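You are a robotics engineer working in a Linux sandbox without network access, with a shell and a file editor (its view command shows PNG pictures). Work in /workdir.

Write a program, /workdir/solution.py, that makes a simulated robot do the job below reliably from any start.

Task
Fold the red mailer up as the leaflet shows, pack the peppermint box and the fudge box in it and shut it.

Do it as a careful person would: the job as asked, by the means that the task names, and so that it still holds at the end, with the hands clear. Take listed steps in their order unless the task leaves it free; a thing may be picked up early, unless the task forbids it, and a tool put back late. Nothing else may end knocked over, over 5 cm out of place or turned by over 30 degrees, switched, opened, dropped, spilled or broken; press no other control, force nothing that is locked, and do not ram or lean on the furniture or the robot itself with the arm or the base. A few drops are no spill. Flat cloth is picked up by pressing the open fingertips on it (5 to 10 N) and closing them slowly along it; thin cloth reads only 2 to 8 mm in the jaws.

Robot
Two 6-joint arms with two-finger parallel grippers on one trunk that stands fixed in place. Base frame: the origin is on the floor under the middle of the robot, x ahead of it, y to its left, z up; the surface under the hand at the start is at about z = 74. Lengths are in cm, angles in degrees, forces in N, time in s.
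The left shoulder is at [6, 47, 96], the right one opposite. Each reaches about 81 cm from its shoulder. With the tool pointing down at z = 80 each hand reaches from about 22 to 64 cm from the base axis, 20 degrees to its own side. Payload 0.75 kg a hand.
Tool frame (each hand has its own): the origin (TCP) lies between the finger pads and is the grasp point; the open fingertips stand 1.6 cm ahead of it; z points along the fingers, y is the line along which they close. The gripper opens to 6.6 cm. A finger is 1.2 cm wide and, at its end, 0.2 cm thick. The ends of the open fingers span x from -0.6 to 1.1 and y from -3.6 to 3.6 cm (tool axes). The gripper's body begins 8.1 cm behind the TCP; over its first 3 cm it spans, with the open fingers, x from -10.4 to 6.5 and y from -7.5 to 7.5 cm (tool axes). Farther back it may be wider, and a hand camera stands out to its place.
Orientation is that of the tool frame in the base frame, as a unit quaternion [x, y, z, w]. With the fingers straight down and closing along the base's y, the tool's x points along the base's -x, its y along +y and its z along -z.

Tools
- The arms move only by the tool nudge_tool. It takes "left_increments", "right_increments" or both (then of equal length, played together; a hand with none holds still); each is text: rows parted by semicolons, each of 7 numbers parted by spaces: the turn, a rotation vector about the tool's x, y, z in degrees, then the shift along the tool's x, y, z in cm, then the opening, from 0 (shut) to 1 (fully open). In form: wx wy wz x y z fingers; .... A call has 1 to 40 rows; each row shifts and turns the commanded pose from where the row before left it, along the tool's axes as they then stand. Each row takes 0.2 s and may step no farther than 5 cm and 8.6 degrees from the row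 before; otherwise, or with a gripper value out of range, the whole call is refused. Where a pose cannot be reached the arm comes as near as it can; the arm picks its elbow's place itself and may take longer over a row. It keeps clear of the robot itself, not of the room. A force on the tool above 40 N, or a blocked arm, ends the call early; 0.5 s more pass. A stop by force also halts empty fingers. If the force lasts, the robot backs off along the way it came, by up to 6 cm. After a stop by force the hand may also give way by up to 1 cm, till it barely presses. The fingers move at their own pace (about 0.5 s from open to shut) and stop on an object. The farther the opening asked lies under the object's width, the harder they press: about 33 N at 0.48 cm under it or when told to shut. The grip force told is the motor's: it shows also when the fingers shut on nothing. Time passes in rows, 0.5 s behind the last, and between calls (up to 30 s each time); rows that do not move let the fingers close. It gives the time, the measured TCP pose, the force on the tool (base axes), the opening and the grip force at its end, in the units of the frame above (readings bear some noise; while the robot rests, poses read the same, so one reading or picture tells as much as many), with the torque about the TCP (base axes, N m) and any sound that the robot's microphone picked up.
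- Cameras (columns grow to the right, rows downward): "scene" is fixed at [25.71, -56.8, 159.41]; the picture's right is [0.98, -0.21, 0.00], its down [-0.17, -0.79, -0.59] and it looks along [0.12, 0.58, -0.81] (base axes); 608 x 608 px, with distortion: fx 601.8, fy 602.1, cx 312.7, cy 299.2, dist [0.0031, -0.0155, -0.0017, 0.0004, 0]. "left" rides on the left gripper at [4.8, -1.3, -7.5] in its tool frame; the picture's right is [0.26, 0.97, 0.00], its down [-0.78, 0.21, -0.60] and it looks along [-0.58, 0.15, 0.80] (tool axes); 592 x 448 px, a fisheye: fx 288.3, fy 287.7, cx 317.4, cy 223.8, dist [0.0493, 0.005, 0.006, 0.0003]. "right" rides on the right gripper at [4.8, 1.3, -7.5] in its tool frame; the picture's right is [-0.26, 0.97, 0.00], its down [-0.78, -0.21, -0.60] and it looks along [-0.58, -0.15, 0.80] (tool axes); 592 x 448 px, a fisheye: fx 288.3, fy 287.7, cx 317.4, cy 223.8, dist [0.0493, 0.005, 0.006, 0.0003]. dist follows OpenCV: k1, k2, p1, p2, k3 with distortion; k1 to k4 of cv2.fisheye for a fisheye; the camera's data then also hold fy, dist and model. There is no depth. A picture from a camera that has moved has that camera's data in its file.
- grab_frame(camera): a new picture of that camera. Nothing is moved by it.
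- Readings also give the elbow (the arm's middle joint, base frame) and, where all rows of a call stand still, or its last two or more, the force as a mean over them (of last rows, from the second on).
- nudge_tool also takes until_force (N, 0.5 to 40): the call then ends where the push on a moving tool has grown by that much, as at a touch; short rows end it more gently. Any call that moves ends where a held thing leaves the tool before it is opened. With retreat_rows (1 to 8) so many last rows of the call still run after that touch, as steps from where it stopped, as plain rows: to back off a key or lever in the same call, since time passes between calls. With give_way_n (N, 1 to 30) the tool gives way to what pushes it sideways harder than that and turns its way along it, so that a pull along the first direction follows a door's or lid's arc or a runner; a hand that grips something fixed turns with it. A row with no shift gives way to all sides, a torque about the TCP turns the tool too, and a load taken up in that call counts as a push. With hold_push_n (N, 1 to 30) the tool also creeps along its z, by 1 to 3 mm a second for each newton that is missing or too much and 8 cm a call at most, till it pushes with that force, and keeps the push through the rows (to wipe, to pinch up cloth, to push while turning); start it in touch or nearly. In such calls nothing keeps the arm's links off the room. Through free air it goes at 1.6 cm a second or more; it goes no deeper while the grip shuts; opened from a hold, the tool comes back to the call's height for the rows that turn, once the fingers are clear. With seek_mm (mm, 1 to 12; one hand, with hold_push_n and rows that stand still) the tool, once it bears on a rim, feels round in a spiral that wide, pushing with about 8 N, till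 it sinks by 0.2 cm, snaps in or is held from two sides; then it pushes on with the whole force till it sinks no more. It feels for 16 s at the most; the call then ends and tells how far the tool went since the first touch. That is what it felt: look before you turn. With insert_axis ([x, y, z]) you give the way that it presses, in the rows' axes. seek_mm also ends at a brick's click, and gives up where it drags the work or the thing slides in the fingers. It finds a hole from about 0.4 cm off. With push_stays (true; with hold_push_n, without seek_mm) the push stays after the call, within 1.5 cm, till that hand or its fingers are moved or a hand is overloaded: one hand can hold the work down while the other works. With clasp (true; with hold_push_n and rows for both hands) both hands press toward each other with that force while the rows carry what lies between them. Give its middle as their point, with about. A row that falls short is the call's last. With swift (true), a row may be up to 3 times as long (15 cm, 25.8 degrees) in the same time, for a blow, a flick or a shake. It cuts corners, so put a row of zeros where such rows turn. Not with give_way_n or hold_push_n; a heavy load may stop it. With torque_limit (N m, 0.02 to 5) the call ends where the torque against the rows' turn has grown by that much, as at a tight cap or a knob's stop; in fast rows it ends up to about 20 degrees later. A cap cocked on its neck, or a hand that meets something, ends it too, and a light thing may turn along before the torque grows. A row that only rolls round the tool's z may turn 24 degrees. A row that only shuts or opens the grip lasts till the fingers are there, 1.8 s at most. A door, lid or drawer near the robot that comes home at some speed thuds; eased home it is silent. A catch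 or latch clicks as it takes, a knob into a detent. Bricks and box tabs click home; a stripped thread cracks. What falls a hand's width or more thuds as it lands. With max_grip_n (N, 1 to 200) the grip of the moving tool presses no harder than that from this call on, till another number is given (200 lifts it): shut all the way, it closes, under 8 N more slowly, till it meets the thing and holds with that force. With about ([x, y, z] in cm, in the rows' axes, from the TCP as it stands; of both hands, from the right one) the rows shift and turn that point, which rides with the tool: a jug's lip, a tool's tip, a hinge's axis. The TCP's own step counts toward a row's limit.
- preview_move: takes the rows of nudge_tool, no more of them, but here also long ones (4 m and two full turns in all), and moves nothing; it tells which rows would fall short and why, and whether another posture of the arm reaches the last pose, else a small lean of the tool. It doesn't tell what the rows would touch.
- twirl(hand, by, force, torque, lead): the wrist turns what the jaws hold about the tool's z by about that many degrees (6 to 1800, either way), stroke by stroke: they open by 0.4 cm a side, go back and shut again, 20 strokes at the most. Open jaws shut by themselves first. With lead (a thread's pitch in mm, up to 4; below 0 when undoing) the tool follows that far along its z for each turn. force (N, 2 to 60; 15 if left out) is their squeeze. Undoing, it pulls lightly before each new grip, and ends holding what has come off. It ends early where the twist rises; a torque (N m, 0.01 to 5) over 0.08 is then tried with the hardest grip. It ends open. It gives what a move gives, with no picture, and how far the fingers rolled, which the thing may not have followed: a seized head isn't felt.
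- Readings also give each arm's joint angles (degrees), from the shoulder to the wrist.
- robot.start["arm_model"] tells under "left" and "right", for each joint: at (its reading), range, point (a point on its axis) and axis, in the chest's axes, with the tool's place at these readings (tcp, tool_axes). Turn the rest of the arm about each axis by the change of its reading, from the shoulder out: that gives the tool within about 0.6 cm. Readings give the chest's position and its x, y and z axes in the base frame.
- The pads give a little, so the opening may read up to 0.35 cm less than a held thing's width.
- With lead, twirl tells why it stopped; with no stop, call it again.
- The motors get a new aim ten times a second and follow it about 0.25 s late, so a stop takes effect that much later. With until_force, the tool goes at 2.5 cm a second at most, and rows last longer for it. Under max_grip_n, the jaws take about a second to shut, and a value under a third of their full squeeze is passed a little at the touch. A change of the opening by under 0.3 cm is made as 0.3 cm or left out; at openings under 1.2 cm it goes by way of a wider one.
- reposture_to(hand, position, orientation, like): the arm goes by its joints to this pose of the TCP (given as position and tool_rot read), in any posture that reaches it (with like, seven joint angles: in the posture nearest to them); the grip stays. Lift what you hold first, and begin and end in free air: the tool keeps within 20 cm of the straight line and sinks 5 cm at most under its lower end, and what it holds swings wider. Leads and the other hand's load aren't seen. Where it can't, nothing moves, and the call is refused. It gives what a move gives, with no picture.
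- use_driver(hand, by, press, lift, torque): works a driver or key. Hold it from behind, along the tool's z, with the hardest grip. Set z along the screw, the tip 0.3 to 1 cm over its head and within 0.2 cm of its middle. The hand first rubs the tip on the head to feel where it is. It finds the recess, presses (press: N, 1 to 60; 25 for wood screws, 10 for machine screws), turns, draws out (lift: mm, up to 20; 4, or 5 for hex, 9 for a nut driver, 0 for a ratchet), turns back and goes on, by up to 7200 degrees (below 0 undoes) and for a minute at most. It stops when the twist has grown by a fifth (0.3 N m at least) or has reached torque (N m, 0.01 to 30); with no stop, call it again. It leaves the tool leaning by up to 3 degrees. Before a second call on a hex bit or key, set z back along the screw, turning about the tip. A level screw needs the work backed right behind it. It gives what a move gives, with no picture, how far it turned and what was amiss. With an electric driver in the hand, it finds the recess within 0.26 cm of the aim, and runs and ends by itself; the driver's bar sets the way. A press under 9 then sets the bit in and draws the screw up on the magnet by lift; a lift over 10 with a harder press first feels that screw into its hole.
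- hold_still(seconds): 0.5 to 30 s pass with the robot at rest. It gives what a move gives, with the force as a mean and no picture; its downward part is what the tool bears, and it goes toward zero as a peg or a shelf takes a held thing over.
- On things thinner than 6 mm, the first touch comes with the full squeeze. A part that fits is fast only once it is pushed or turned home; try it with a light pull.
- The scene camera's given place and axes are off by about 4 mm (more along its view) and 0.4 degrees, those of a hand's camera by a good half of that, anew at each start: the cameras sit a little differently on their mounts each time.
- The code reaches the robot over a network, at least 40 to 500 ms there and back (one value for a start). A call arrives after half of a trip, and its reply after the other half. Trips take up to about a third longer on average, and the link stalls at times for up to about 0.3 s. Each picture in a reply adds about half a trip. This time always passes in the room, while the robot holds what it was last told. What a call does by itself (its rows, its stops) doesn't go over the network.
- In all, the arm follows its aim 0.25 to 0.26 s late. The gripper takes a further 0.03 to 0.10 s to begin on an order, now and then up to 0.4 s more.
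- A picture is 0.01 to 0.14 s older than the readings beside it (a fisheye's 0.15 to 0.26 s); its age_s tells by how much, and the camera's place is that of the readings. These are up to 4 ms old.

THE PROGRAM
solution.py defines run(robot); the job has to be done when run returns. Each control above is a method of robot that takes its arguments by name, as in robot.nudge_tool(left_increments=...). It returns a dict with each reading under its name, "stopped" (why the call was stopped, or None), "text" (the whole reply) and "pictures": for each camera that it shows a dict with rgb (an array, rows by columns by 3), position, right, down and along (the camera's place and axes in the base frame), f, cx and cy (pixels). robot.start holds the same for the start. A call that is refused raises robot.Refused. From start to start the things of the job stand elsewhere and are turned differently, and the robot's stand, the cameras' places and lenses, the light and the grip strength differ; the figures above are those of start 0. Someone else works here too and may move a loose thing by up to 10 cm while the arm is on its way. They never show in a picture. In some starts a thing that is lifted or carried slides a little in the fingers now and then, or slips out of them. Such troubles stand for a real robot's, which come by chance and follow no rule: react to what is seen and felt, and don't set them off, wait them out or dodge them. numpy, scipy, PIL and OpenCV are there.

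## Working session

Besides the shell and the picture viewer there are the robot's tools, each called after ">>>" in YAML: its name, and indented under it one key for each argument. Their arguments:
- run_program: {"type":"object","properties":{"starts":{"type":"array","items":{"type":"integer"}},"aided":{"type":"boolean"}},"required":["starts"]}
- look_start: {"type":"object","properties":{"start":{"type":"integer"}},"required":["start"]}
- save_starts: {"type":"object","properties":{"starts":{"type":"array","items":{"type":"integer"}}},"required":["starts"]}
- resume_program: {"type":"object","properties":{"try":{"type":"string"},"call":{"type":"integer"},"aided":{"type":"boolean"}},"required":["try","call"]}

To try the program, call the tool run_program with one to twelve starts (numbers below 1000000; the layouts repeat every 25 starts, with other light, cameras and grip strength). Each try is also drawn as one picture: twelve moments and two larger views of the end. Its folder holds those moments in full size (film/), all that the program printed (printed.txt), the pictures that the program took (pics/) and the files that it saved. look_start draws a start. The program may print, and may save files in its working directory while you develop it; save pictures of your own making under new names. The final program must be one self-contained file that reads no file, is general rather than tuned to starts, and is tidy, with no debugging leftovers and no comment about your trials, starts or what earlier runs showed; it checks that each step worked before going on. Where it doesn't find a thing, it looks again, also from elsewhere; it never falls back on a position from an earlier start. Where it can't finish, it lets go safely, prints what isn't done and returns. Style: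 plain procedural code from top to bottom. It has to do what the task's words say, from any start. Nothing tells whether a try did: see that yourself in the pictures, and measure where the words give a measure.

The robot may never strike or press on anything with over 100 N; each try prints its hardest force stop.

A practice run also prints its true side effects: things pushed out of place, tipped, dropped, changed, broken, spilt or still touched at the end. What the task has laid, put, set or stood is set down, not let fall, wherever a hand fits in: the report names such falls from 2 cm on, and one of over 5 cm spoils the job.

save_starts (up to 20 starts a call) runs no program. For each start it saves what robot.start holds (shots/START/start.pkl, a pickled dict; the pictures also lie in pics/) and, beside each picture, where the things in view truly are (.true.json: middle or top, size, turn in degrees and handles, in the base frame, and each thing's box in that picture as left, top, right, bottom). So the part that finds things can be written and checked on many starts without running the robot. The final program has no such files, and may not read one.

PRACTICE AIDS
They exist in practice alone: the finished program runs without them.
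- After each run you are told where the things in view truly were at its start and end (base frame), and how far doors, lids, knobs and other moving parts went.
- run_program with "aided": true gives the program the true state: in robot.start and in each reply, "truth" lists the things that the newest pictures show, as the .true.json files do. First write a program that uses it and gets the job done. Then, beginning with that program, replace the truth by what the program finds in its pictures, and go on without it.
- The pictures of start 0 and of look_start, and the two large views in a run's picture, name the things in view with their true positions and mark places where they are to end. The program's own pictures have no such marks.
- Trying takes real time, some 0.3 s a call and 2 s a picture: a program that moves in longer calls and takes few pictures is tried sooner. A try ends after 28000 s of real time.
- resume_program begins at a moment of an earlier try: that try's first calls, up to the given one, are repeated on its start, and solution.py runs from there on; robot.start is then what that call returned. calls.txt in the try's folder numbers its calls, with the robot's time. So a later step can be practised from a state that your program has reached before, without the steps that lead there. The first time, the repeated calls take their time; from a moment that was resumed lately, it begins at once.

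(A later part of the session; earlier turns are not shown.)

>>> run_program:
  starts: [124,125,126,127,128,129,130,131,132,133,134,135]

```text
start 124: the program ran to its end; ended at 1241 s after 509 calls; force stops 1, the hardest at 46 N; side effects: none; picture: runs/089_start124/film.png
truly, at the start (base frame, cm): red mailer middle [34.5, -5.9, 74.1], turned -66.0 degrees; peppermint box middle [28.9, 25.2, 74.8], turned 26.0 degrees; red mailer inside top [34.9, -5.8, 74.3], turned -66.0 degrees; fudge box middle [39.6, -42.0, 74.9], turned -126.0 degrees; red mailer left back ear middle [37.5, 8.6, 74.1], turned to 0.0 degrees (shut 90.0, open 0.0); red mailer left outer wall middle [29.2, 5.9, 74.1], turned to -0.0 degrees (shut 90.0, open 0.0); red mailer left wall top middle [27.8, 9.1, 74.1], turned to 0.0 degrees (shut 90.0, open 0.0); red mailer left inner wall middle [26.4, 12.2, 74.1], turned to 0.0 degrees (shut 90.0, open 0.0); red mailer right inner wall middle [42.7, -24.1, 74.1], turned to 0.0 degrees (shut 90.0, open 0.0); red mailer left lid wing middle [46.0, 11.3, 74.1], turned to 0.0 degrees (shut 90.0, open 0.0); red mailer right wall top middle [41.3, -21.0, 74.1], turned to 0.0 degrees (shut 90.0, open 0.0); red mailer right front ear middle [31.5, -20.4, 74.1], turned to -0.0 degrees (shut 90.0, open 0.0); red mailer right outer wall middle [39.9, -17.8, 74.1], turned to -0.0 degrees (shut 90.0, open 0.0); red mailer back wall middle [42.6, -2.3, 74.1], turned to -0.0 degrees (shut 90.0, open 0.0); red mailer left front ear middle [21.7, 1.5, 74.1], turned to -0.0 degrees (shut 90.0, open 0.0); red mailer lid middle [50.5, 1.2, 74.1], turned to -0.0 degrees (shut 90.0, open 0.0)
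truly, at the end (base frame, cm): red mailer left wall top middle [37.7, 9.3, 80.5], turned to 89.3 degrees (shut 90.0, open 0.0); red mailer right wall top middle [37.6, -9.8, 80.4], turned to 91.2 degrees (shut 90.0, open 0.0); red mailer left outer wall middle [37.7, 9.6, 77.3], turned to 89.6 degrees (shut 90.0, open 0.0); red mailer right outer wall middle [37.6, -10.1, 77.3], turned to 89.6 degrees (shut 90.0, open 0.0); red mailer left inner wall middle [37.7, 8.9, 77.4], turned to 90.0 degrees (shut 90.0, open 0.0); red mailer right inner wall middle [37.6, -9.4, 77.3], turned to 88.2 degrees (shut 90.0, open 0.0); red mailer right lid wing middle [37.7, -8.5, 77.9], turned to 100.0 degrees (shut 90.0, open 0.0); red mailer left lid wing middle [37.8, 7.9, 78.0], turned to 103.1 degrees (shut 90.0, open 0.0); red mailer lid middle [37.7, -0.3, 80.2], turned to 91.5 degrees (shut 90.0, open 0.0); red mailer front wall middle [31.9, -0.2, 77.3], turned to 89.5 degrees (shut 90.0, open 0.0); red mailer tuck flap middle [32.2, -0.2, 77.2], turned to 88.1 degrees (shut 90.0, open 0.0)
truly, parts that move: red mailer left back ear turns from 90 (shut) to 0 (open) degrees: 0 at the start, 0 to 172 on the way, 89.5 at the end; red mailer left outer wall turns from 90 (shut) to 0 (open) degrees: -0 at the start, -0 to 90.5 on the way, 89.6 at the end; red mailer left wall top turns from 90 (shut) to 0 (open) degrees: 0 at the start, 0 to 99 on the way, 89.3 at the end; red mailer left inner wall turns from 90 (shut) to 0 (open) degrees: 0 at the start, 0 to 109.2 on the way, 90 at the end; red mailer right inner wall turns from 90 (shut) to 0 (open) degrees: 0 at the start, 0 to 109.2 on the way, 88.2 at the end; red mailer left lid wing turns from 90 (shut) to 0 (open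) degrees: 0 at the start, -0.4 to 172 on the way, 103.1 at the end; red mailer right wall top turns from 90 (shut) to 0 (open) degrees: 0 at the start, 0 to 98.2 on the way, 91.2 at the end; red mailer right front ear turns from 90 (shut) to 0 (open) degrees: -0 at the start, -27.8 to 172 on the way, 89.8 at the end
Hindered: an arm was blocked.
The mailer is folded, packed and shut.

start 125: the program ran to its end; ended at 1195 s after 488 calls; force stops 0; side effects: none; picture: runs/089_start125/film.png
truly, at the start (base frame, cm): red mailer middle [31.7, -3.4, 74.1], turned -98.0 degrees; peppermint box middle [57.1, 24.1, 74.8], turned 10.0 degrees; red mailer inside top [32.1, -3.4, 74.3], turned -98.0 degrees; fudge box middle [39.4, -33.9, 74.9], turned 30.0 degrees; red mailer right back ear middle [38.5, -16.5, 74.1], turned to 0.0 degrees (shut 90.0, open 0.0); red mailer right wall top middle [29.3, -19.7, 74.1], turned to 0.0 degrees (shut 90.0, open 0.0); red mailer right outer wall middle [29.8, -16.2, 74.1], turned to -0.0 degrees (shut 90.0, open 0.0); red mailer right inner wall middle [28.8, -23.1, 74.1], turned to 0.0 degrees (shut 90.0, open 0.0); red mailer right lid wing middle [47.4, -16.8, 74.1], turned to 0.0 degrees (shut 90.0, open 0.0); red mailer back wall middle [40.4, -4.6, 74.1], turned to -0.0 degrees (shut 90.0, open 0.0); red mailer right front ear middle [21.4, -14.0, 74.1], turned to -0.0 degrees (shut 90.0, open 0.0); red mailer lid middle [48.9, -5.9, 74.1], turned to -0.0 degrees (shut 90.0, open 0.0); red mailer left wall top middle [34.0, 12.9, 74.1], turned to 0.0 degrees (shut 90.0, open 0.0); red mailer left outer wall middle [33.5, 9.5, 74.1], turned to -0.0 degrees (shut 90.0, open 0.0); red mailer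 left inner wall middle [34.5, 16.3, 74.1], turned to 0.0 degrees (shut 90.0, open 0.0); red mailer left front ear middle [24.8, 9.7, 74.1], turned to -0.0 degrees (shut 90.0, open 0.0)
truly, at the end (base frame, cm): red mailer left wall top middle [37.7, 9.6, 80.5], turned to 90.2 degrees (shut 90.0, open 0.0); red mailer right wall top middle [37.6, -9.5, 80.5], turned to 89.3 degrees (shut 90.0, open 0.0); red mailer left outer wall middle [37.8, 9.9, 77.3], turned to 89.6 degrees (shut 90.0, open 0.0); red mailer right outer wall middle [37.6, -9.8, 77.3], turned to 89.6 degrees (shut 90.0, open 0.0); red mailer left inner wall middle [37.7, 9.2, 77.3], turned to 89.1 degrees (shut 90.0, open 0.0); red mailer left lid wing middle [37.9, 8.2, 78.0], turned to 103.1 degrees (shut 90.0, open 0.0); red mailer right inner wall middle [37.6, -9.1, 77.4], turned to 90.0 degrees (shut 90.0, open 0.0); red mailer right lid wing middle [37.8, -8.2, 77.9], turned to 100.3 degrees (shut 90.0, open 0.0); red mailer lid middle [37.7, 0.1, 80.2], turned to 91.5 degrees (shut 90.0, open 0.0); red mailer front wall middle [32.0, 0.1, 77.3], turned to 89.5 degrees (shut 90.0, open 0.0); red mailer tuck flap middle [32.3, 0.1, 77.2], turned to 88.1 degrees (shut 90.0, open 0.0); red mailer back wall middle [43.3, 0.0, 77.3], turned to 90.9 degrees (shut 90.0, open 0.0)
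truly, parts that move: red mailer right back ear turns from 90 (shut) to 0 (open) degrees: 0 at the start, -0.1 to 172 on the way, 89.7 at the end; red mailer right wall top turns from 90 (shut) to 0 (open) degrees: 0 at the start, -0.1 to 98.7 on the way, 89.3 at the end; red mailer right outer wall turns from 90 (shut) to 0 (open) degrees: -0 at the start, -0 to 90.6 on the way, 89.6 at the end; red mailer right inner wall turns from 90 (shut) to 0 (open) degrees: 0 at the start, 0 to 109.1 on the way, 90 at the end; red mailer right lid wing turns from 90 (shut) to 0 (open) degrees: 0 at the start, 0 to 172 on the way, 100.3 at the end; red mailer back wall turns from 90 (shut) to 0 (open) degrees: -0 at the start, -0.1 to 91.1 on the way, 90.9 at the end; red mailer right front ear turns from 90 (shut) to 0 (open) degrees: -0 at the start, -27.8 to 172 on the way, 89.7 at the end; red mailer lid turns from 90 (shut) to 0 (open) degrees: -0 at the start, -2.4 to 91.5 on the way, 91.5 at the end
The mailer is folded, packed and shut.

start 126: the program ran to its end; ended at 1255 s after 510 calls; force stops 0; side effects: none; picture: runs/089_start126/film.png
truly, at the start (base frame, cm): red mailer middle [30.8, -4.9, 74.1], turned -108.0 degrees; peppermint box middle [52.7, 33.0, 74.8], turned 54.0 degrees; red mailer inside top [31.2, -5.0, 74.3], turned -108.0 degrees; fudge box middle [49.6, -28.3, 74.9], turned -165.0 degrees; red mailer left inner wall middle [37.0, 14.1, 74.1], turned to 0.0 degrees (shut 90.0, open 0.0); red mailer left wall top middle [36.0, 10.8, 74.1], turned to 0.0 degrees (shut 90.0, open 0.0); red mailer left outer wall middle [34.9, 7.5, 74.1], turned to -0.0 degrees (shut 90.0, open 0.0); red mailer left back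 ear middle [42.8, 3.9, 74.1], turned to 0.0 degrees (shut 90.0, open 0.0); red mailer left front ear middle [26.3, 9.2, 74.1], turned to -0.0 degrees (shut 90.0, open 0.0); red mailer right back ear middle [35.4, -19.0, 74.1], turned to 0.0 degrees (shut 90.0, open 0.0); red mailer right lid wing middle [44.0, -20.8, 74.1], turned to 0.0 degrees (shut 90.0, open 0.0); red mailer left lid wing middle [50.9, 0.2, 74.1], turned to 0.0 degrees (shut 90.0, open 0.0); red mailer right outer wall middle [26.8, -17.2, 74.1], turned to -0.0 degrees (shut 90.0, open 0.0); red mailer right wall top middle [25.7, -20.5, 74.1], turned to 0.0 degrees (shut 90.0, open 0.0); red mailer back wall middle [39.2, -7.6, 74.1], turned to -0.0 degrees (shut 90.0, open 0.0); red mailer right inner wall middle [24.7, -23.8, 74.1], turned to 0.0 degrees (shut 90.0, open 0.0)
truly, at the end (base frame, cm): red mailer left wall top middle [37.6, 10.1, 80.5], turned to 89.8 degrees (shut 90.0, open 0.0); red mailer right wall top middle [37.6, -9.0, 80.5], turned to 88.6 degrees (shut 90.0, open 0.0); red mailer left outer wall middle [37.6, 10.4, 77.3], turned to 89.6 degrees (shut 90.0, open 0.0); red mailer right outer wall middle [37.6, -9.3, 77.3], turned to 89.6 degrees (shut 90.0, open 0.0); red mailer left inner wall middle [37.6, 9.7, 77.4], turned to 89.5 degrees (shut 90.0, open 0.0); red mailer right inner wall middle [37.6, -8.6, 77.4], turned to 90.8 degrees (shut 90.0, open 0.0); red mailer left lid wing middle [37.8, 8.7, 78.0], turned to 103.1 degrees (shut 90.0, open 0.0); red mailer right lid wing middle [37.7, -7.7, 77.9], turned to 100.5 degrees (shut 90.0, open 0.0); red mailer lid middle [37.7, 0.5, 80.2], turned to 91.5 degrees (shut 90.0, open 0.0); red mailer front wall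 middle [31.9, 0.5, 77.3], turned to 89.4 degrees (shut 90.0, open 0.0); red mailer tuck flap middle [32.3, 0.5, 77.2], turned to 88.1 degrees (shut 90.0, open 0.0); red mailer back wall middle [43.2, 0.5, 77.3], turned to 90.9 degrees (shut 90.0, open 0.0)
truly, parts that move: red mailer left inner wall turns from 90 (shut) to 0 (open) degrees: 0 at the start, 0 to 109.4 on the way, 89.5 at the end; red mailer left wall top turns from 90 (shut) to 0 (open) degrees: 0 at the start, 0 to 98.7 on the way, 89.8 at the end; red mailer left outer wall turns from 90 (shut) to 0 (open) degrees: -0 at the start, -0 to 90.6 on the way, 89.6 at the end; red mailer left back ear turns from 90 (shut) to 0 (open) degrees: 0 at the start, 0 to 172 on the way, 89.5 at the end; red mailer left front ear turns from 90 (shut) to 0 (open) degrees: -0 at the start, -26.6 to 172 on the way, 89.5 at the end; red mailer right back ear turns from 90 (shut) to 0 (open) degrees: 0 at the start, -0.1 to 172 on the way, 89.5 at the end; red mailer right lid wing turns from 90 (shut) to 0 (open) degrees: 0 at the start, 0 to 172 on the way, 100.5 at the end; red mailer left lid wing turns from 90 (shut) to 0 (open) degrees: 0 at the start, -0.4 to 172 on the way, 103.1 at the end
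The mailer is folded, packed and shut.

start 127: the program ran to its end; ended at 1391 s after 518 calls; force stops 0; side effects: none; picture: runs/089_start127/film.png
truly, at the start (base frame, cm): red mailer middle [32.2, -0.3, 74.1], turned -82.0 degrees; peppermint box middle [49.8, 35.8, 74.8], turned 2.0 degrees; red mailer inside top [32.6, -0.2, 74.3], turned -82.0 degrees; fudge box middle [32.8, -33.4, 74.9], turned -76.0 degrees; red mailer left back ear middle [39.1, 12.9, 74.1], turned to 0.0 degrees (shut 90.0, open 0.0); red mailer left inner wall middle [29.3, 19.4, 74.1], turned to 0.0 degrees (shut 90.0, open 0.0); red mailer right outer wall middle [34.1, -13.1, 74.1], turned to -0.0 degrees (shut 90.0, open 0.0); red mailer left wall top middle [29.8, 16.1, 74.1], turned to 0.0 degrees (shut 90.0, open 0.0); red mailer right wall top middle [34.6, -16.6, 74.1], turned to 0.0 degrees (shut 90.0, open 0.0); red mailer left outer wall middle [30.3, 12.6, 74.1], turned to -0.0 degrees (shut 90.0, open 0.0); red mailer right inner wall middle [35.1, -20.0, 74.1], turned to 0.0 degrees (shut 90.0, open 0.0); red mailer right front ear middle [25.4, -13.4, 74.1], turned to -0.0 degrees (shut 90.0, open 0.0); red mailer right back ear middle [42.5, -10.9, 74.1], turned to 0.0 degrees (shut 90.0, open 0.0); red mailer left lid wing middle [47.9, 13.2, 74.1], turned to 0.0 degrees (shut 90.0, open 0.0); red mailer front wall middle [23.5, -1.5, 74.1], turned to 0.0 degrees (shut 90.0, open 0.0); red mailer back wall middle [40.9, 1.0, 74.1], turned to -0.0 degrees (shut 90.0, open 0.0)
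truly, at the end (base frame, cm): red mailer left wall top middle [38.4, 9.1, 80.5], turned to 88.5 degrees (shut 90.0, open 0.0); red mailer right wall top middle [38.6, -10.0, 80.4], turned to 91.4 degrees (shut 90.0, open 0.0); red mailer left outer wall middle [38.4, 9.4, 77.3], turned to 89.6 degrees (shut 90.0, open 0.0); red mailer right outer wall middle [38.6, -10.3, 77.3], turned to 89.6 degrees (shut 90.0, open 0.0); red mailer left inner wall middle [38.4, 8.7, 77.4], turned to 90.8 degrees (shut 90.0, open 0.0); red mailer right inner wall middle [38.5, -9.6, 77.3], turned to 88.0 degrees (shut 90.0, open 0.0); red mailer left lid wing middle [38.5, 7.7, 78.0], turned to 103.2 degrees (shut 90.0, open 0.0); red mailer right lid wing middle [38.7, -8.7, 77.9], turned to 100.6 degrees (shut 90.0, open 0.0); red mailer lid middle [38.5, -0.4, 80.2], turned to 91.5 degrees (shut 90.0, open 0.0); red mailer front wall middle [32.8, -0.5, 77.3], turned to 89.5 degrees (shut 90.0, open 0.0); red mailer tuck flap middle [33.1, -0.5, 77.2], turned to 88.1 degrees (shut 90.0, open 0.0); red mailer back wall middle [44.1, -0.4, 77.3], turned to 90.9 degrees (shut 90.0, open 0.0)
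truly, parts that move: red mailer left back ear turns from 90 (shut) to 0 (open) degrees: 0 at the start, 0 to 172 on the way, 89.5 at the end; red mailer left inner wall turns from 90 (shut) to 0 (open) degrees: 0 at the start, 0 to 109.8 on the way, 90.8 at the end; red mailer right outer wall turns from 90 (shut) to 0 (open) degrees: -0 at the start, -0 to 91.2 on the way, 89.6 at the end; red mailer left wall top turns from 90 (shut) to 0 (open) degrees: 0 at the start, 0 to 98.7 on the way, 88.5 at the end; red mailer right wall top turns from 90 (shut) to 0 (open) degrees: 0 at the start, 0 to 95.1 on the way, 91.4 at the end; red mailer left outer wall turns from 90 (shut) to 0 (open) degrees: -0 at the start, -0 to 90.6 on the way, 89.6 at the end; red mailer right inner wall turns from 90 (shut) to 0 (open) degrees: 0 at the start, 0 to 109.4 on the way, 88 at the end; red mailer right front ear turns from 90 (shut) to 0 (open) degrees: -0 at the start, -27.8 to 172 on the way, 89.5 at the end
The mailer is folded, packed and shut.

start 128: the program ran to its end; ended at 1365 s after 575 calls; force stops 0; side effects: none; picture: runs/089_start128/film.png
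truly, at the start (base frame, cm): red mailer middle [34.1, 1.4, 74.1], turned -66.0 degrees; peppermint box middle [46.4, 27.3, 74.8], turned 42.0 degrees; red mailer inside top [34.5, 1.5, 74.3], turned -66.0 degrees; fudge box middle [35.1, -32.0, 74.9], turned -132.0 degrees; red mailer right wall top middle [40.9, -13.6, 74.1], turned to 0.0 degrees (shut 90.0, open 0.0); red mailer right inner wall middle [42.3, -16.8, 74.1], turned to 0.0 degrees (shut 90.0, open 0.0); red mailer right outer wall middle [39.5, -10.5, 74.1], turned to -0.0 degrees (shut 90.0, open 0.0); red mailer right front ear middle [31.2, -13.1, 74.1], turned to -0.0 degrees (shut 90.0, open 0.0); red mailer right back ear middle [47.0, -6.0, 74.1], turned to 0.0 degrees (shut 90.0, open 0.0); red mailer left outer wall middle [28.8, 13.2, 74.1], turned to -0.0 degrees (shut 90.0, open 0.0); red mailer left back ear middle [37.1, 15.9, 74.1], turned to 0.0 degrees (shut 90.0, open 0.0); red mailer front wall middle [26.1, -2.2, 74.1], turned to 0.0 degrees (shut 90.0, open 0.0); red mailer left wall top middle [27.3, 16.4, 74.1], turned to 0.0 degrees (shut 90.0, open 0.0); red mailer back wall middle [42.2, 5.0, 74.1], turned to -0.0 degrees (shut 90.0, open 0.0); red mailer left inner wall middle [25.9, 19.5, 74.1], turned to 0.0 degrees (shut 90.0, open 0.0); red mailer right lid wing middle [54.6, -1.4, 74.1], turned to 0.0 degrees (shut 90.0, open 0.0)
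truly, at the end (base frame, cm): red mailer left wall top middle [34.4, 10.7, 80.4], turned to 90.4 degrees (shut 90.0, open 0.0); red mailer left outer wall middle [34.4, 11.0, 77.3], turned to 89.6 degrees (shut 90.0, open 0.0); red mailer right wall top middle [36.3, -8.3, 80.4], turned to 91.3 degrees (shut 90.0, open 0.0); red mailer left inner wall middle [34.4, 10.3, 77.3], turned to 88.9 degrees (shut 90.0, open 0.0); red mailer left lid wing middle [34.7, 9.3, 78.0], turned to 103.0 degrees (shut 90.0, open 0.0); red mailer right outer wall middle [36.4, -8.6, 77.3], turned to 89.6 degrees (shut 90.0, open 0.0); red mailer right inner wall middle [36.3, -7.9, 77.3], turned to 88.1 degrees (shut 90.0, open 0.0); red mailer right lid wing middle [36.3, -7.1, 77.9], turned to 99.9 degrees (shut 90.0, open 0.0); red mailer lid middle [35.4, 1.2, 80.2], turned to 91.5 degrees (shut 90.0, open 0.0); red mailer front wall middle [29.7, 0.6, 77.3], turned to 89.4 degrees (shut 90.0, open 0.0); red mailer tuck flap middle [30.0, 0.6, 77.2], turned to 88.1 degrees (shut 90.0, open 0.0); red mailer back wall middle [40.9, 1.7, 77.3], turned to 90.9 degrees (shut 90.0, open 0.0)
truly, parts that move: red mailer right wall top turns from 90 (shut) to 0 (open) degrees: 0 at the start, 0 to 98.7 on the way, 91.3 at the end; red mailer right inner wall turns from 90 (shut) to 0 (open) degrees: 0 at the start, 0 to 109.5 on the way, 88.1 at the end; red mailer right outer wall turns from 90 (shut) to 0 (open) degrees: -0 at the start, -0 to 90.9 on the way, 89.6 at the end; red mailer right front ear turns from 90 (shut) to 0 (open) degrees: -0 at the start, -27.8 to 172 on the way, 89.5 at the end; red mailer right back ear turns from 90 (shut) to 0 (open) degrees: 0 at the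 start, -0.1 to 172 on the way, 89.5 at the end; red mailer left outer wall turns from 90 (shut) to 0 (open) degrees: -0 at the start, -0 to 90.6 on the way, 89.6 at the end; red mailer left back ear turns from 90 (shut) to 0 (open) degrees: 0 at the start, -0.1 to 172 on the way, 89.5 at the end; red mailer front wall turns from 90 (shut) to 0 (open) degrees: 0 at the start, 0 to 148.3 on the way, 89.4 at the end
The mailer is folded, packed and shut.

start 129: the program ran to its end; ended at 1268 s after 537 calls; force stops 0; side effects: none; picture: runs/089_start129/film.png
truly, at the start (base frame, cm): red mailer middle [31.0, -7.3, 74.1], turned -60.0 degrees; peppermint box middle [33.6, 28.5, 74.8], turned 134.0 degrees; red mailer inside top [31.3, -7.1, 74.3], turned -60.0 degrees; fudge box middle [25.6, -47.7, 74.9], turned -54.0 degrees; red mailer right inner wall middle [41.1, -24.4, 74.1], turned to 0.0 degrees (shut 90.0, open 0.0); red mailer right wall top middle [39.3, -21.5, 74.1], turned to 0.0 degrees (shut 90.0, open 0.0); red mailer right outer wall middle [37.6, -18.5, 74.1], turned to -0.0 degrees (shut 90.0, open 0.0); red mailer right front ear middle [29.6, -22.0, 74.1], turned to -0.0 degrees (shut 90.0, open 0.0); red mailer right back ear middle [44.5, -13.2, 74.1], turned to 0.0 degrees (shut 90.0, open 0.0); red mailer left outer wall middle [24.4, 3.9, 74.1], turned to -0.0 degrees (shut 90.0, open 0.0); red mailer left back ear middle [32.4, 7.5, 74.1], turned to 0.0 degrees (shut 90.0, open 0.0); red mailer left wall top middle [22.6, 6.9, 74.1], turned to 0.0 degrees (shut 90.0, open 0.0); red mailer left inner wall middle [20.9, 9.9, 74.1], turned to 0.0 degrees (shut 90.0, open 0.0); red mailer back wall middle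 [38.6, -2.8, 74.1], turned to -0.0 degrees (shut 90.0, open 0.0); red mailer left front ear middle [17.4, -1.3, 74.1], turned to -0.0 degrees (shut 90.0, open 0.0); red mailer left lid wing middle [40.5, 11.1, 74.1], turned to 0.0 degrees (shut 90.0, open 0.0)
truly, at the end (base frame, cm): red mailer right wall top middle [38.2, -9.9, 80.5], turned to 87.9 degrees (shut 90.0, open 0.0); red mailer left wall top middle [37.9, 9.1, 80.4], turned to 92.2 degrees (shut 90.0, open 0.0); red mailer right outer wall middle [38.2, -10.2, 77.3], turned to 89.6 degrees (shut 90.0, open 0.0); red mailer left outer wall middle [37.9, 9.5, 77.3], turned to 89.6 degrees (shut 90.0, open 0.0); red mailer right inner wall middle [38.2, -9.5, 77.4], turned to 91.4 degrees (shut 90.0, open 0.0); red mailer left inner wall middle [37.9, 8.8, 77.3], turned to 87.2 degrees (shut 90.0, open 0.0); red mailer right lid wing middle [38.3, -8.7, 77.9], turned to 100.3 degrees (shut 90.0, open 0.0); red mailer left lid wing middle [38.1, 7.8, 78.0], turned to 103.0 degrees (shut 90.0, open 0.0); red mailer lid middle [38.1, -0.4, 80.2], turned to 91.5 degrees (shut 90.0, open 0.0); red mailer front wall middle [32.4, -0.5, 77.3], turned to 89.5 degrees (shut 90.0, open 0.0); red mailer tuck flap middle [32.7, -0.5, 77.2], turned to 88.1 degrees (shut 90.0, open 0.0); red mailer back wall middle [43.7, -0.3, 77.3], turned to 90.9 degrees (shut 90.0, open 0.0)
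truly, parts that move: red mailer right inner wall turns from 90 (shut) to 0 (open) degrees: 0 at the start, 0 to 108.1 on the way, 91.4 at the end; red mailer right wall top turns from 90 (shut) to 0 (open) degrees: 0 at the start, -0.1 to 91.6 on the way, 87.9 at the end; red mailer right outer wall turns from 90 (shut) to 0 (open) degrees: -0 at the start, -0 to 91.5 on the way, 89.6 at the end; red mailer right front ear turns from 90 (shut) to 0 (open) degrees: -0 at the start, -25.8 to 172 on the way, 89.5 at the end; red mailer right back ear turns from 90 (shut) to 0 (open) degrees: 0 at the start, -0.1 to 172 on the way, 89.5 at the end; red mailer left outer wall turns from 90 (shut) to 0 (open) degrees: -0 at the start, -0 to 90.6 on the way, 89.6 at the end; red mailer left back ear turns from 90 (shut) to 0 (open) degrees: 0 at the start, -0.1 to 172 on the way, 89.5 at the end; red mailer left wall top turns from 90 (shut) to 0 (open) degrees: 0 at the start, 0 to 98.8 on the way, 92.2 at the end
The mailer is folded, packed and shut.

start 130: the program ran to its end; ended at 1316 s after 514 calls; force stops 0; side effects: none; picture: runs/089_start130/film.png
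truly, at the start (base frame, cm): red mailer middle [32.1, -2.2, 74.1], turned -61.0 degrees; peppermint box middle [39.0, 27.7, 74.8], turned 39.0 degrees; red mailer inside top [32.4, -2.0, 74.3], turned -61.0 degrees; fudge box middle [33.1, -41.6, 74.9], turned -71.0 degrees; red mailer right wall top middle [40.2, -16.6, 74.1], turned to 0.0 degrees (shut 90.0, open 0.0); red mailer right outer wall middle [38.5, -13.6, 74.1], turned to -0.0 degrees (shut 90.0, open 0.0); red mailer right inner wall middle [41.9, -19.6, 74.1], turned to 0.0 degrees (shut 90.0, open 0.0); red mailer right front ear middle [30.4, -17.0, 74.1], turned to -0.0 degrees (shut 90.0, open 0.0); red mailer right back ear middle [45.5, -8.4, 74.1], turned to 0.0 degrees (shut 90.0, open 0.0); red mailer front wall middle [24.4, -6.6, 74.1], turned to 0.0 degrees (shut 90.0, open 0.0); red mailer back wall middle [39.7, 2.1, 74.1], turned to -0.0 degrees (shut 90.0, open 0.0); red mailer left back ear middle [33.7, 12.5, 74.1], turned to 0.0 degrees (shut 90.0, open 0.0); red mailer right lid wing middle [52.7, -3.2, 74.1], turned to 0.0 degrees (shut 90.0, open 0.0); red mailer left outer wall middle [25.7, 9.1, 74.1], turned to -0.0 degrees (shut 90.0, open 0.0); red mailer left wall top middle [24.0, 12.1, 74.1], turned to 0.0 degrees (shut 90.0, open 0.0); red mailer left lid wing middle [41.9, 16.0, 74.1], turned to 0.0 degrees (shut 90.0, open 0.0)
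truly, at the end (base frame, cm): red mailer right wall top middle [37.8, -9.9, 80.5], turned to 89.2 degrees (shut 90.0, open 0.0); red mailer left wall top middle [38.1, 9.1, 80.4], turned to 91.6 degrees (shut 90.0, open 0.0); red mailer right outer wall middle [37.8, -10.2, 77.3], turned to 89.6 degrees (shut 90.0, open 0.0); red mailer left outer wall middle [38.2, 9.5, 77.3], turned to 89.6 degrees (shut 90.0, open 0.0); red mailer right inner wall middle [37.8, -9.5, 77.4], turned to 90.2 degrees (shut 90.0, open 0.0); red mailer left inner wall middle [38.1, 8.8, 77.3], turned to 87.7 degrees (shut 90.0, open 0.0); red mailer right lid wing middle [37.9, -8.6, 77.9], turned to 100.4 degrees (shut 90.0, open 0.0); red mailer left lid wing middle [38.2, 7.8, 78.0], turned to 103.1 degrees (shut 90.0, open 0.0); red mailer lid middle [38.0, -0.4, 80.2], turned to 91.5 degrees (shut 90.0, open 0.0); red mailer front wall middle [32.3, -0.3, 77.3], turned to 89.5 degrees (shut 90.0, open 0.0); red mailer tuck flap middle [32.6, -0.3, 77.2], turned to 88.1 degrees (shut 90.0, open 0.0); red mailer back wall middle [43.6, -0.5, 77.3], turned to 90.9 degrees (shut 90.0, open 0.0)
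truly, parts that move: red mailer right wall top turns from 90 (shut) to 0 (open) degrees: 0 at the start, 0 to 98.6 on the way, 89.2 at the end; red mailer right outer wall turns from 90 (shut) to 0 (open) degrees: -0 at the start, -0 to 90.9 on the way, 89.6 at the end; red mailer right inner wall turns from 90 (shut) to 0 (open) degrees: 0 at the start, 0 to 108.9 on the way, 90.2 at the end; red mailer right front ear turns from 90 (shut) to 0 (open) degrees: -0 at the start, -27.8 to 172 on the way, 89.5 at the end; red mailer right back ear turns from 90 (shut) to 0 (open) degrees: 0 at the start, -0.1 to 172 on the way, 89.5 at the end; red mailer front wall turns from 90 (shut) to 0 (open) degrees: 0 at the start, 0 to 148.2 on the way, 89.5 at the end; red mailer back wall turns from 90 (shut) to 0 (open) degrees: -0 at the start, -0.1 to 90.9 on the way, 90.9 at the end; red mailer left back ear turns from 90 (shut) to 0 (open) degrees: 0 at the start, 0 to 172 on the way, 89.7 at the end
The mailer is folded, packed and shut.

start 131: the program ran to its end; ended at 1165 s after 488 calls; force stops 0; side effects: none; picture: runs/089_start131/film.png
truly, at the start (base frame, cm): red mailer middle [36.2, 6.0, 74.1], turned -99.0 degrees; peppermint box middle [55.4, 28.0, 74.8], turned 163.0 degrees; red mailer inside top [36.6, 6.0, 74.3], turned -99.0 degrees; fudge box middle [46.2, -30.6, 74.9], turned 29.0 degrees; red mailer left outer wall middle [38.3, 18.9, 74.1], turned to -0.0 degrees (shut 90.0, open 0.0); red mailer left wall top middle [38.9, 22.3, 74.1], turned to 0.0 degrees (shut 90.0, open 0.0); red mailer left back ear middle [46.7, 16.4, 74.1], turned to 0.0 degrees (shut 90.0, open 0.0); red mailer left front ear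 middle [29.6, 19.3, 74.1], turned to -0.0 degrees (shut 90.0, open 0.0); red mailer left inner wall middle [39.5, 25.7, 74.1], turned to 0.0 degrees (shut 90.0, open 0.0); red mailer right wall top middle [33.5, -10.2, 74.1], turned to 0.0 degrees (shut 90.0, open 0.0); red mailer right inner wall middle [32.9, -13.6, 74.1], turned to 0.0 degrees (shut 90.0, open 0.0); red mailer right outer wall middle [34.0, -6.8, 74.1], turned to -0.0 degrees (shut 90.0, open 0.0); red mailer back wall middle [44.9, 4.6, 74.1], turned to -0.0 degrees (shut 90.0, open 0.0); red mailer front wall middle [27.5, 7.5, 74.1], turned to 0.0 degrees (shut 90.0, open 0.0); red mailer right back ear middle [42.7, -7.2, 74.1], turned to 0.0 degrees (shut 90.0, open 0.0); red mailer right front ear middle [25.6, -4.4, 74.1], turned to -0.0 degrees (shut 90.0, open 0.0)
truly, at the end (base frame, cm): red mailer left wall top middle [38.3, 9.9, 80.5], turned to 88.7 degrees (shut 90.0, open 0.0); red mailer right wall top middle [38.4, -9.1, 80.5], turned to 88.1 degrees (shut 90.0, open 0.0); red mailer left outer wall middle [38.3, 10.3, 77.3], turned to 89.6 degrees (shut 90.0, open 0.0); red mailer left inner wall middle [38.3, 9.5, 77.4], turned to 90.6 degrees (shut 90.0, open 0.0); red mailer right outer wall middle [38.4, -9.5, 77.3], turned to 89.6 degrees (shut 90.0, open 0.0); red mailer left lid wing middle [38.4, 8.6, 78.0], turned to 103.0 degrees (shut 90.0, open 0.0); red mailer right inner wall middle [38.4, -8.7, 77.4], turned to 91.2 degrees (shut 90.0, open 0.0); red mailer right lid wing middle [38.5, -7.9, 77.9], turned to 99.5 degrees (shut 90.0, open 0.0); red mailer lid middle [38.4, 0.4, 80.2], turned to 91.5 degrees (shut 90.0, open 0.0); red mailer front wall middle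 [32.6, 0.4, 77.3], turned to 89.5 degrees (shut 90.0, open 0.0); red mailer tuck flap middle [32.9, 0.4, 77.2], turned to 88.1 degrees (shut 90.0, open 0.0); red mailer back wall middle [43.9, 0.4, 77.3], turned to 90.9 degrees (shut 90.0, open 0.0)
truly, parts that move: red mailer left outer wall turns from 90 (shut) to 0 (open) degrees: -0 at the start, -0 to 90.6 on the way, 89.6 at the end; red mailer left wall top turns from 90 (shut) to 0 (open) degrees: 0 at the start, 0 to 98.7 on the way, 88.7 at the end; red mailer left back ear turns from 90 (shut) to 0 (open) degrees: 0 at the start, -0.1 to 172 on the way, 89.9 at the end; red mailer left front ear turns from 90 (shut) to 0 (open) degrees: -0 at the start, -27.1 to 172 on the way, 89.6 at the end; red mailer left inner wall turns from 90 (shut) to 0 (open) degrees: 0 at the start, 0 to 109.2 on the way, 90.6 at the end; red mailer right wall top turns from 90 (shut) to 0 (open) degrees: 0 at the start, 0 to 95.9 on the way, 88.1 at the end; red mailer right inner wall turns from 90 (shut) to 0 (open) degrees: 0 at the start, 0 to 109.5 on the way, 91.2 at the end; red mailer right outer wall turns from 90 (shut) to 0 (open) degrees: -0 at the start, -0 to 91 on the way, 89.6 at the end
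The mailer is folded, packed and shut.

start 132: the program ran to its end; ended at 1286 s after 519 calls; force stops 0; side effects: none; picture: runs/089_start132/film.png
truly, at the start (base frame, cm): red mailer middle [35.3, -4.2, 74.1], turned -81.0 degrees; peppermint box middle [45.3, 26.8, 74.8], turned -57.0 degrees; red mailer inside top [35.7, -4.2, 74.3], turned -81.0 degrees; fudge box middle [53.4, -30.3, 74.9], turned 10.0 degrees; red mailer left outer wall middle [33.2, 8.6, 74.1], turned to -0.0 degrees (shut 90.0, open 0.0); red mailer left wall top middle [32.6, 12.0, 74.1], turned to 0.0 degrees (shut 90.0, open 0.0); red mailer left back ear middle [41.9, 9.0, 74.1], turned to 0.0 degrees (shut 90.0, open 0.0); red mailer left inner wall middle [32.0, 15.4, 74.1], turned to 0.0 degrees (shut 90.0, open 0.0); red mailer left front ear middle [24.8, 6.2, 74.1], turned to -0.0 degrees (shut 90.0, open 0.0); red mailer back wall middle [44.0, -2.8, 74.1], turned to -0.0 degrees (shut 90.0, open 0.0); red mailer right wall top middle [38.0, -20.5, 74.1], turned to 0.0 degrees (shut 90.0, open 0.0); red mailer right inner wall middle [38.6, -23.9, 74.1], turned to 0.0 degrees (shut 90.0, open 0.0); red mailer right outer wall middle [37.4, -17.0, 74.1], turned to -0.0 degrees (shut 90.0, open 0.0); red mailer left lid wing middle [50.7, 9.5, 74.1], turned to 0.0 degrees (shut 90.0, open 0.0); red mailer front wall middle [26.6, -5.7, 74.1], turned to 0.0 degrees (shut 90.0, open 0.0); red mailer right front ear middle [28.7, -17.5, 74.1], turned to -0.0 degrees (shut 90.0, open 0.0)
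truly, at the end (base frame, cm): red mailer right wall top middle [39.0, -9.6, 80.5], turned to 88.8 degrees (shut 90.0, open 0.0); red mailer left wall top middle [40.6, 9.4, 80.5], turned to 87.8 degrees (shut 90.0, open 0.0); red mailer right outer wall middle [39.0, -9.9, 77.3], turned to 89.6 degrees (shut 90.0, open 0.0); red mailer left outer wall middle [40.6, 9.7, 77.3], turned to 89.6 degrees (shut 90.0, open 0.0); red mailer right inner wall middle [39.1, -9.2, 77.4], turned to 90.5 degrees (shut 90.0, open 0.0); red mailer left inner wall middle [40.5, 9.0, 77.4], turned to 91.6 degrees (shut 90.0, open 0.0); red mailer right lid wing middle [39.3, -8.4, 77.9], turned to 100.0 degrees (shut 90.0, open 0.0); red mailer left lid wing middle [40.6, 8.0, 78.0], turned to 103.0 degrees (shut 90.0, open 0.0); red mailer front wall middle [34.1, 0.3, 77.3], turned to 89.5 degrees (shut 90.0, open 0.0); red mailer tuck flap middle [34.4, 0.3, 77.2], turned to 88.1 degrees (shut 90.0, open 0.0); red mailer lid middle [39.9, -0.1, 80.2], turned to 91.5 degrees (shut 90.0, open 0.0); red mailer back wall middle [45.4, -0.6, 77.3], turned to 90.9 degrees (shut 90.0, open 0.0)
truly, parts that move: red mailer left outer wall turns from 90 (shut) to 0 (open) degrees: -0 at the start, -0 to 90.6 on the way, 89.6 at the end; red mailer left wall top turns from 90 (shut) to 0 (open) degrees: 0 at the start, -0.1 to 98.8 on the way, 87.8 at the end; red mailer left back ear turns from 90 (shut) to 0 (open) degrees: 0 at the start, -0.1 to 172 on the way, 89.5 at the end; red mailer left inner wall turns from 90 (shut) to 0 (open) degrees: 0 at the start, -0.1 to 110.1 on the way, 91.6 at the end; red mailer left front ear turns from 90 (shut) to 0 (open) degrees: -0 at the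 start, -26.1 to 172 on the way, 89.5 at the end; red mailer back wall turns from 90 (shut) to 0 (open) degrees: -0 at the start, -0.1 to 91 on the way, 90.9 at the end; red mailer right wall top turns from 90 (shut) to 0 (open) degrees: 0 at the start, 0 to 98.4 on the way, 88.8 at the end; red mailer right inner wall turns from 90 (shut) to 0 (open) degrees: 0 at the start, 0 to 109.5 on the way, 90.5 at the end
The mailer is folded, packed and shut.

start 133: the program ran to its end; ended at 1253 s after 502 calls; force stops 0; side effects: none; picture: runs/089_start133/film.png
truly, at the start (base frame, cm): red mailer middle [33.4, -6.8, 74.1], turned -93.0 degrees; peppermint box middle [28.7, 28.8, 74.8], turned -50.0 degrees; red mailer inside top [33.8, -6.8, 74.3], turned -93.0 degrees; fudge box middle [24.1, -44.9, 74.9], turned -22.0 degrees; red mailer right inner wall middle [32.2, -26.7, 74.1], turned to 0.0 degrees (shut 90.0, open 0.0); red mailer right back ear middle [41.3, -19.3, 74.1], turned to 0.0 degrees (shut 90.0, open 0.0); red mailer right wall top middle [32.4, -23.2, 74.1], turned to 0.0 degrees (shut 90.0, open 0.0); red mailer right lid wing middle [50.2, -18.8, 74.1], turned to 0.0 degrees (shut 90.0, open 0.0); red mailer right outer wall middle [32.6, -19.8, 74.1], turned to -0.0 degrees (shut 90.0, open 0.0); red mailer left front ear middle [25.4, 5.7, 74.1], turned to -0.0 degrees (shut 90.0, open 0.0); red mailer left outer wall middle [34.1, 6.2, 74.1], turned to -0.0 degrees (shut 90.0, open 0.0); red mailer left wall top middle [34.3, 9.7, 74.1], turned to 0.0 degrees (shut 90.0, open 0.0); red mailer left inner wall middle [34.5, 13.1, 74.1], turned to 0.0 degrees (shut 90.0, open 0.0); red mailer front wall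 middle [24.6, -6.3, 74.1], turned to 0.0 degrees (shut 90.0, open 0.0); red mailer left back ear middle [42.7, 4.7, 74.1], turned to 0.0 degrees (shut 90.0, open 0.0); red mailer back wall middle [42.2, -7.3, 74.1], turned to -0.0 degrees (shut 90.0, open 0.0)
truly, at the end (base frame, cm): red mailer left wall top middle [37.7, 9.2, 80.5], turned to 89.8 degrees (shut 90.0, open 0.0); red mailer right wall top middle [37.5, -9.9, 80.5], turned to 85.8 degrees (shut 90.0, open 0.0); red mailer left outer wall middle [37.7, 9.5, 77.3], turned to 89.6 degrees (shut 90.0, open 0.0); red mailer right outer wall middle [37.5, -10.2, 77.3], turned to 89.6 degrees (shut 90.0, open 0.0); red mailer left inner wall middle [37.7, 8.8, 77.4], turned to 89.6 degrees (shut 90.0, open 0.0); red mailer left lid wing middle [37.8, 7.8, 78.0], turned to 103.1 degrees (shut 90.0, open 0.0); red mailer right inner wall middle [37.5, -9.5, 77.4], turned to 93.6 degrees (shut 90.0, open 0.0); red mailer lid middle [37.7, -0.3, 80.2], turned to 91.5 degrees (shut 90.0, open 0.0); red mailer front wall middle [31.9, -0.3, 77.3], turned to 89.5 degrees (shut 90.0, open 0.0); red mailer tuck flap middle [32.3, -0.3, 77.2], turned to 88.1 degrees (shut 90.0, open 0.0)
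truly, parts that move: red mailer right inner wall turns from 90 (shut) to 0 (open) degrees: 0 at the start, 0 to 109.2 on the way, 93.6 at the end; red mailer right back ear turns from 90 (shut) to 0 (open) degrees: 0 at the start, -0.1 to 172 on the way, 89.5 at the end; red mailer right wall top turns from 90 (shut) to 0 (open) degrees: 0 at the start, 0 to 94.1 on the way, 85.8 at the end; red mailer right lid wing turns from 90 (shut) to 0 (open) degrees: 0 at the start, 0 to 172 on the way, 100 at the end; red mailer right outer wall turns from 90 (shut) to 0 (open) degrees: -0 at the start, -0.1 to 91.2 on the way, 89.6 at the end; red mailer left front ear turns from 90 (shut) to 0 (open) degrees: -0 at the start, -22.7 to 172 on the way, 89.5 at the end; red mailer left outer wall turns from 90 (shut) to 0 (open) degrees: -0 at the start, -0 to 90.6 on the way, 89.6 at the end; red mailer left wall top turns from 90 (shut) to 0 (open) degrees: 0 at the start, -0.1 to 98.6 on the way, 89.8 at the end
The mailer is folded, packed and shut.

start 134: the program ran to its end; ended at 1279 s after 491 calls; force stops 0; side effects: none; picture: runs/089_start134/film.png
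truly, at the start (base frame, cm): red mailer middle [31.9, 6.9, 74.1], turned -83.0 degrees; peppermint box middle [38.8, 36.2, 74.8], turned 104.0 degrees; red mailer inside top [32.3, 6.9, 74.3], turned -83.0 degrees; fudge box middle [29.4, -35.4, 74.9], turned -71.0 degrees; red mailer right inner wall middle [34.3, -12.9, 74.1], turned to 0.0 degrees (shut 90.0, open 0.0); red mailer right wall top middle [33.9, -9.5, 74.1], turned to 0.0 degrees (shut 90.0, open 0.0); red mailer right outer wall middle [33.5, -6.1, 74.1], turned to -0.0 degrees (shut 90.0, open 0.0); red mailer right back ear middle [41.9, -4.0, 74.1], turned to 0.0 degrees (shut 90.0, open 0.0); red mailer right front ear middle [24.7, -6.1, 74.1], turned to -0.0 degrees (shut 90.0, open 0.0); red mailer right lid wing middle [50.6, -2.0, 74.1], turned to 0.0 degrees (shut 90.0, open 0.0); red mailer left lid wing middle [48.0, 19.9, 74.1], turned to 0.0 degrees (shut 90.0, open 0.0); red mailer left back ear middle [39.1, 19.8, 74.1], turned to 0.0 degrees (shut 90.0, open 0.0); red mailer back wall middle [40.7, 7.9, 74.1], turned to -0.0 degrees (shut 90.0, open 0.0); red mailer left inner wall middle [29.6, 26.6, 74.1], turned to 0.0 degrees (shut 90.0, open 0.0); red mailer left wall top middle [30.0, 23.2, 74.1], turned to 0.0 degrees (shut 90.0, open 0.0); red mailer left outer wall middle [30.4, 19.8, 74.1], turned to -0.0 degrees (shut 90.0, open 0.0)
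truly, at the end (base frame, cm): red mailer right wall top middle [38.0, -10.1, 80.5], turned to 90.0 degrees (shut 90.0, open 0.0); red mailer left wall top middle [38.0, 9.0, 80.5], turned to 90.2 degrees (shut 90.0, open 0.0); red mailer right outer wall middle [38.0, -10.4, 77.3], turned to 89.6 degrees (shut 90.0, open 0.0); red mailer right inner wall middle [38.0, -9.7, 77.4], turned to 89.3 degrees (shut 90.0, open 0.0); red mailer right lid wing middle [38.1, -8.8, 77.9], turned to 100.7 degrees (shut 90.0, open 0.0); red mailer left outer wall middle [38.0, 9.3, 77.3], turned to 89.6 degrees (shut 90.0, open 0.0); red mailer left inner wall middle [38.0, 8.6, 77.4], turned to 89.1 degrees (shut 90.0, open 0.0); red mailer left lid wing middle [38.1, 7.6, 78.0], turned to 103.2 degrees (shut 90.0, open 0.0); red mailer lid middle [38.1, -0.5, 80.2], turned to 91.5 degrees (shut 90.0, open 0.0); red mailer front wall middle [32.3, -0.5, 77.3], turned to 89.5 degrees (shut 90.0, open 0.0); red mailer tuck flap middle [32.6, -0.5, 77.2], turned to 88.1 degrees (shut 90.0, open 0.0); red mailer back wall middle [43.6, -0.5, 77.3], turned to 90.9 degrees (shut 90.0, open 0.0)
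truly, parts that move: red mailer right inner wall turns from 90 (shut) to 0 (open) degrees: 0 at the start, 0 to 109.3 on the way, 89.3 at the end; red mailer right wall top turns from 90 (shut) to 0 (open) degrees: 0 at the start, 0 to 98.6 on the way, 90 at the end; red mailer right outer wall turns from 90 (shut) to 0 (open) degrees: -0 at the start, -0 to 90.8 on the way, 89.6 at the end; red mailer right back ear turns from 90 (shut) to 0 (open) degrees: 0 at the start, 0 to 172 on the way, 89.5 at the end; red mailer right front ear turns from 90 (shut) to 0 (open) degrees: -0 at the start, -27.8 to 172 on the way, 89.6 at the end; red mailer right lid wing turns from 90 (shut) to 0 (open) degrees: 0 at the start, 0 to 172 on the way, 100.7 at the end; red mailer left lid wing turns from 90 (shut) to 0 (open) degrees: 0 at the start, -0.6 to 172 on the way, 103.2 at the end; red mailer left back ear turns from 90 (shut) to 0 (open) degrees: 0 at the start, 0 to 172 on the way, 89.5 at the end
The mailer is folded, packed and shut.

start 135: the program ran to its end; ended at 1153 s after 468 calls; force stops 0; side effects: none; picture: runs/089_start135/film.png
truly, at the start (base frame, cm): red mailer middle [32.6, -1.6, 74.1], turned -98.0 degrees; peppermint box middle [40.9, 43.0, 74.8], turned -106.0 degrees; red mailer inside top [33.0, -1.7, 74.3], turned -98.0 degrees; fudge box middle [30.6, -36.5, 74.9], turned 171.0 degrees; red mailer left wall top middle [34.9, 14.7, 74.1], turned to 0.0 degrees (shut 90.0, open 0.0); red mailer left outer wall middle [34.4, 11.3, 74.1], turned to -0.0 degrees (shut 90.0, open 0.0); red mailer left inner wall middle [35.3, 18.1, 74.1], turned to 0.0 degrees (shut 90.0, open 0.0); red mailer right outer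 wall middle [30.8, -14.5, 74.1], turned to -0.0 degrees (shut 90.0, open 0.0); red mailer left front ear middle [25.7, 11.5, 74.1], turned to -0.0 degrees (shut 90.0, open 0.0); red mailer right back ear middle [39.6, -14.7, 74.1], turned to 0.0 degrees (shut 90.0, open 0.0); red mailer right wall top middle [30.4, -17.9, 74.1], turned to 0.0 degrees (shut 90.0, open 0.0); red mailer left back ear middle [42.8, 9.1, 74.1], turned to 0.0 degrees (shut 90.0, open 0.0); red mailer right front ear middle [22.4, -12.3, 74.1], turned to -0.0 degrees (shut 90.0, open 0.0); red mailer right inner wall middle [29.9, -21.3, 74.1], turned to 0.0 degrees (shut 90.0, open 0.0); red mailer back wall middle [41.4, -2.8, 74.1], turned to -0.0 degrees (shut 90.0, open 0.0); red mailer front wall middle [23.9, -0.4, 74.1], turned to 0.0 degrees (shut 90.0, open 0.0)
truly, at the end (base frame, cm): red mailer right wall top middle [37.7, -10.4, 80.5], turned to 90.1 degrees (shut 90.0, open 0.0); red mailer left wall top middle [38.8, 8.7, 80.5], turned to 89.0 degrees (shut 90.0, open 0.0); red mailer right outer wall middle [37.7, -10.7, 77.3], turned to 89.6 degrees (shut 90.0, open 0.0); red mailer right inner wall middle [37.8, -10.0, 77.4], turned to 89.3 degrees (shut 90.0, open 0.0); red mailer right lid wing middle [37.9, -9.1, 77.9], turned to 99.9 degrees (shut 90.0, open 0.0); red mailer left outer wall middle [38.9, 9.0, 77.3], turned to 89.6 degrees (shut 90.0, open 0.0); red mailer left inner wall middle [38.8, 8.3, 77.4], turned to 90.4 degrees (shut 90.0, open 0.0); red mailer left lid wing middle [38.9, 7.3, 78.0], turned to 103.1 degrees (shut 90.0, open 0.0); red mailer lid middle [38.3, -0.9, 80.2], turned to 91.5 degrees (shut 90.0, open 0.0); red mailer front wall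 middle [32.6, -0.5, 77.3], turned to 89.5 degrees (shut 90.0, open 0.0); red mailer tuck flap middle [32.9, -0.5, 77.2], turned to 88.1 degrees (shut 90.0, open 0.0)
truly, parts that move: red mailer left wall top turns from 90 (shut) to 0 (open) degrees: 0 at the start, 0 to 98.9 on the way, 89 at the end; red mailer left outer wall turns from 90 (shut) to 0 (open) degrees: -0 at the start, -0 to 90.4 on the way, 89.6 at the end; red mailer left inner wall turns from 90 (shut) to 0 (open) degrees: 0 at the start, 0 to 109 on the way, 90.4 at the end; red mailer right outer wall turns from 90 (shut) to 0 (open) degrees: -0 at the start, -0 to 90.9 on the way, 89.6 at the end; red mailer left front ear turns from 90 (shut) to 0 (open) degrees: -0 at the start, -27.8 to 172 on the way, 89.5 at the end; red mailer right back ear turns from 90 (shut) to 0 (open) degrees: 0 at the start, -0.1 to 172 on the way, 89.5 at the end; red mailer right wall top turns from 90 (shut) to 0 (open) degrees: 0 at the start, 0 to 98.5 on the way, 90.1 at the end; red mailer left back ear turns from 90 (shut) to 0 (open) degrees: 0 at the start, 0 to 170 on the way, 89.5 at the end
The mailer is folded, packed and shut.
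```

```bash
cd /workdir; ls runs/089_start124 runs/089_start124/film; ls runs/089_start124/pics | grep png | tail -22 | tr '\n' ' '; python3 - <<'E'
from PIL import Image, ImageDraw
import glob
W=Image.new('RGB',(4*400,3*330))
for i,n in enumerate(range(124,136)):
    f=sorted(glob.glob(f'/workdir/runs/089_start{n}/film/*.png'))[-1]
    im=Image.open(f).convert('RGB'); w,h=im.size
    im=im.crop((w//2-200,20,w//2+200,350)); ImageDraw.Draw(im).text((4,4),str(n),fill='yellow')
    W.paste(im,((i%4)*400,(i//4)*330))
W.save('/workdir/ends_089.png')
E
```

```text
runs/089_start124:
calls.txt
film
film.png
pics
printed.txt
solution.py

runs/089_start124/film:
00_0s.png
01_36s.png
02_80s.png
03_119s.png
04_173s.png
05_251s.png
06_443s.png
07_614s.png
08_757s.png
09_891s.png
10_1104s.png
11_1241s.png
387_left.png 401_left.png 409_left.png 414_left.png 421_right.png 426_left.png 434_left.png 438_right.png 443_right.png 450_left.png 455_right.png 463_right.png 476_left.png 489_left.png 527_left.png 528_right.png 532_left.png 542_left.png 545_left.png 546_right.png 563_left.png 564_right.png 
```

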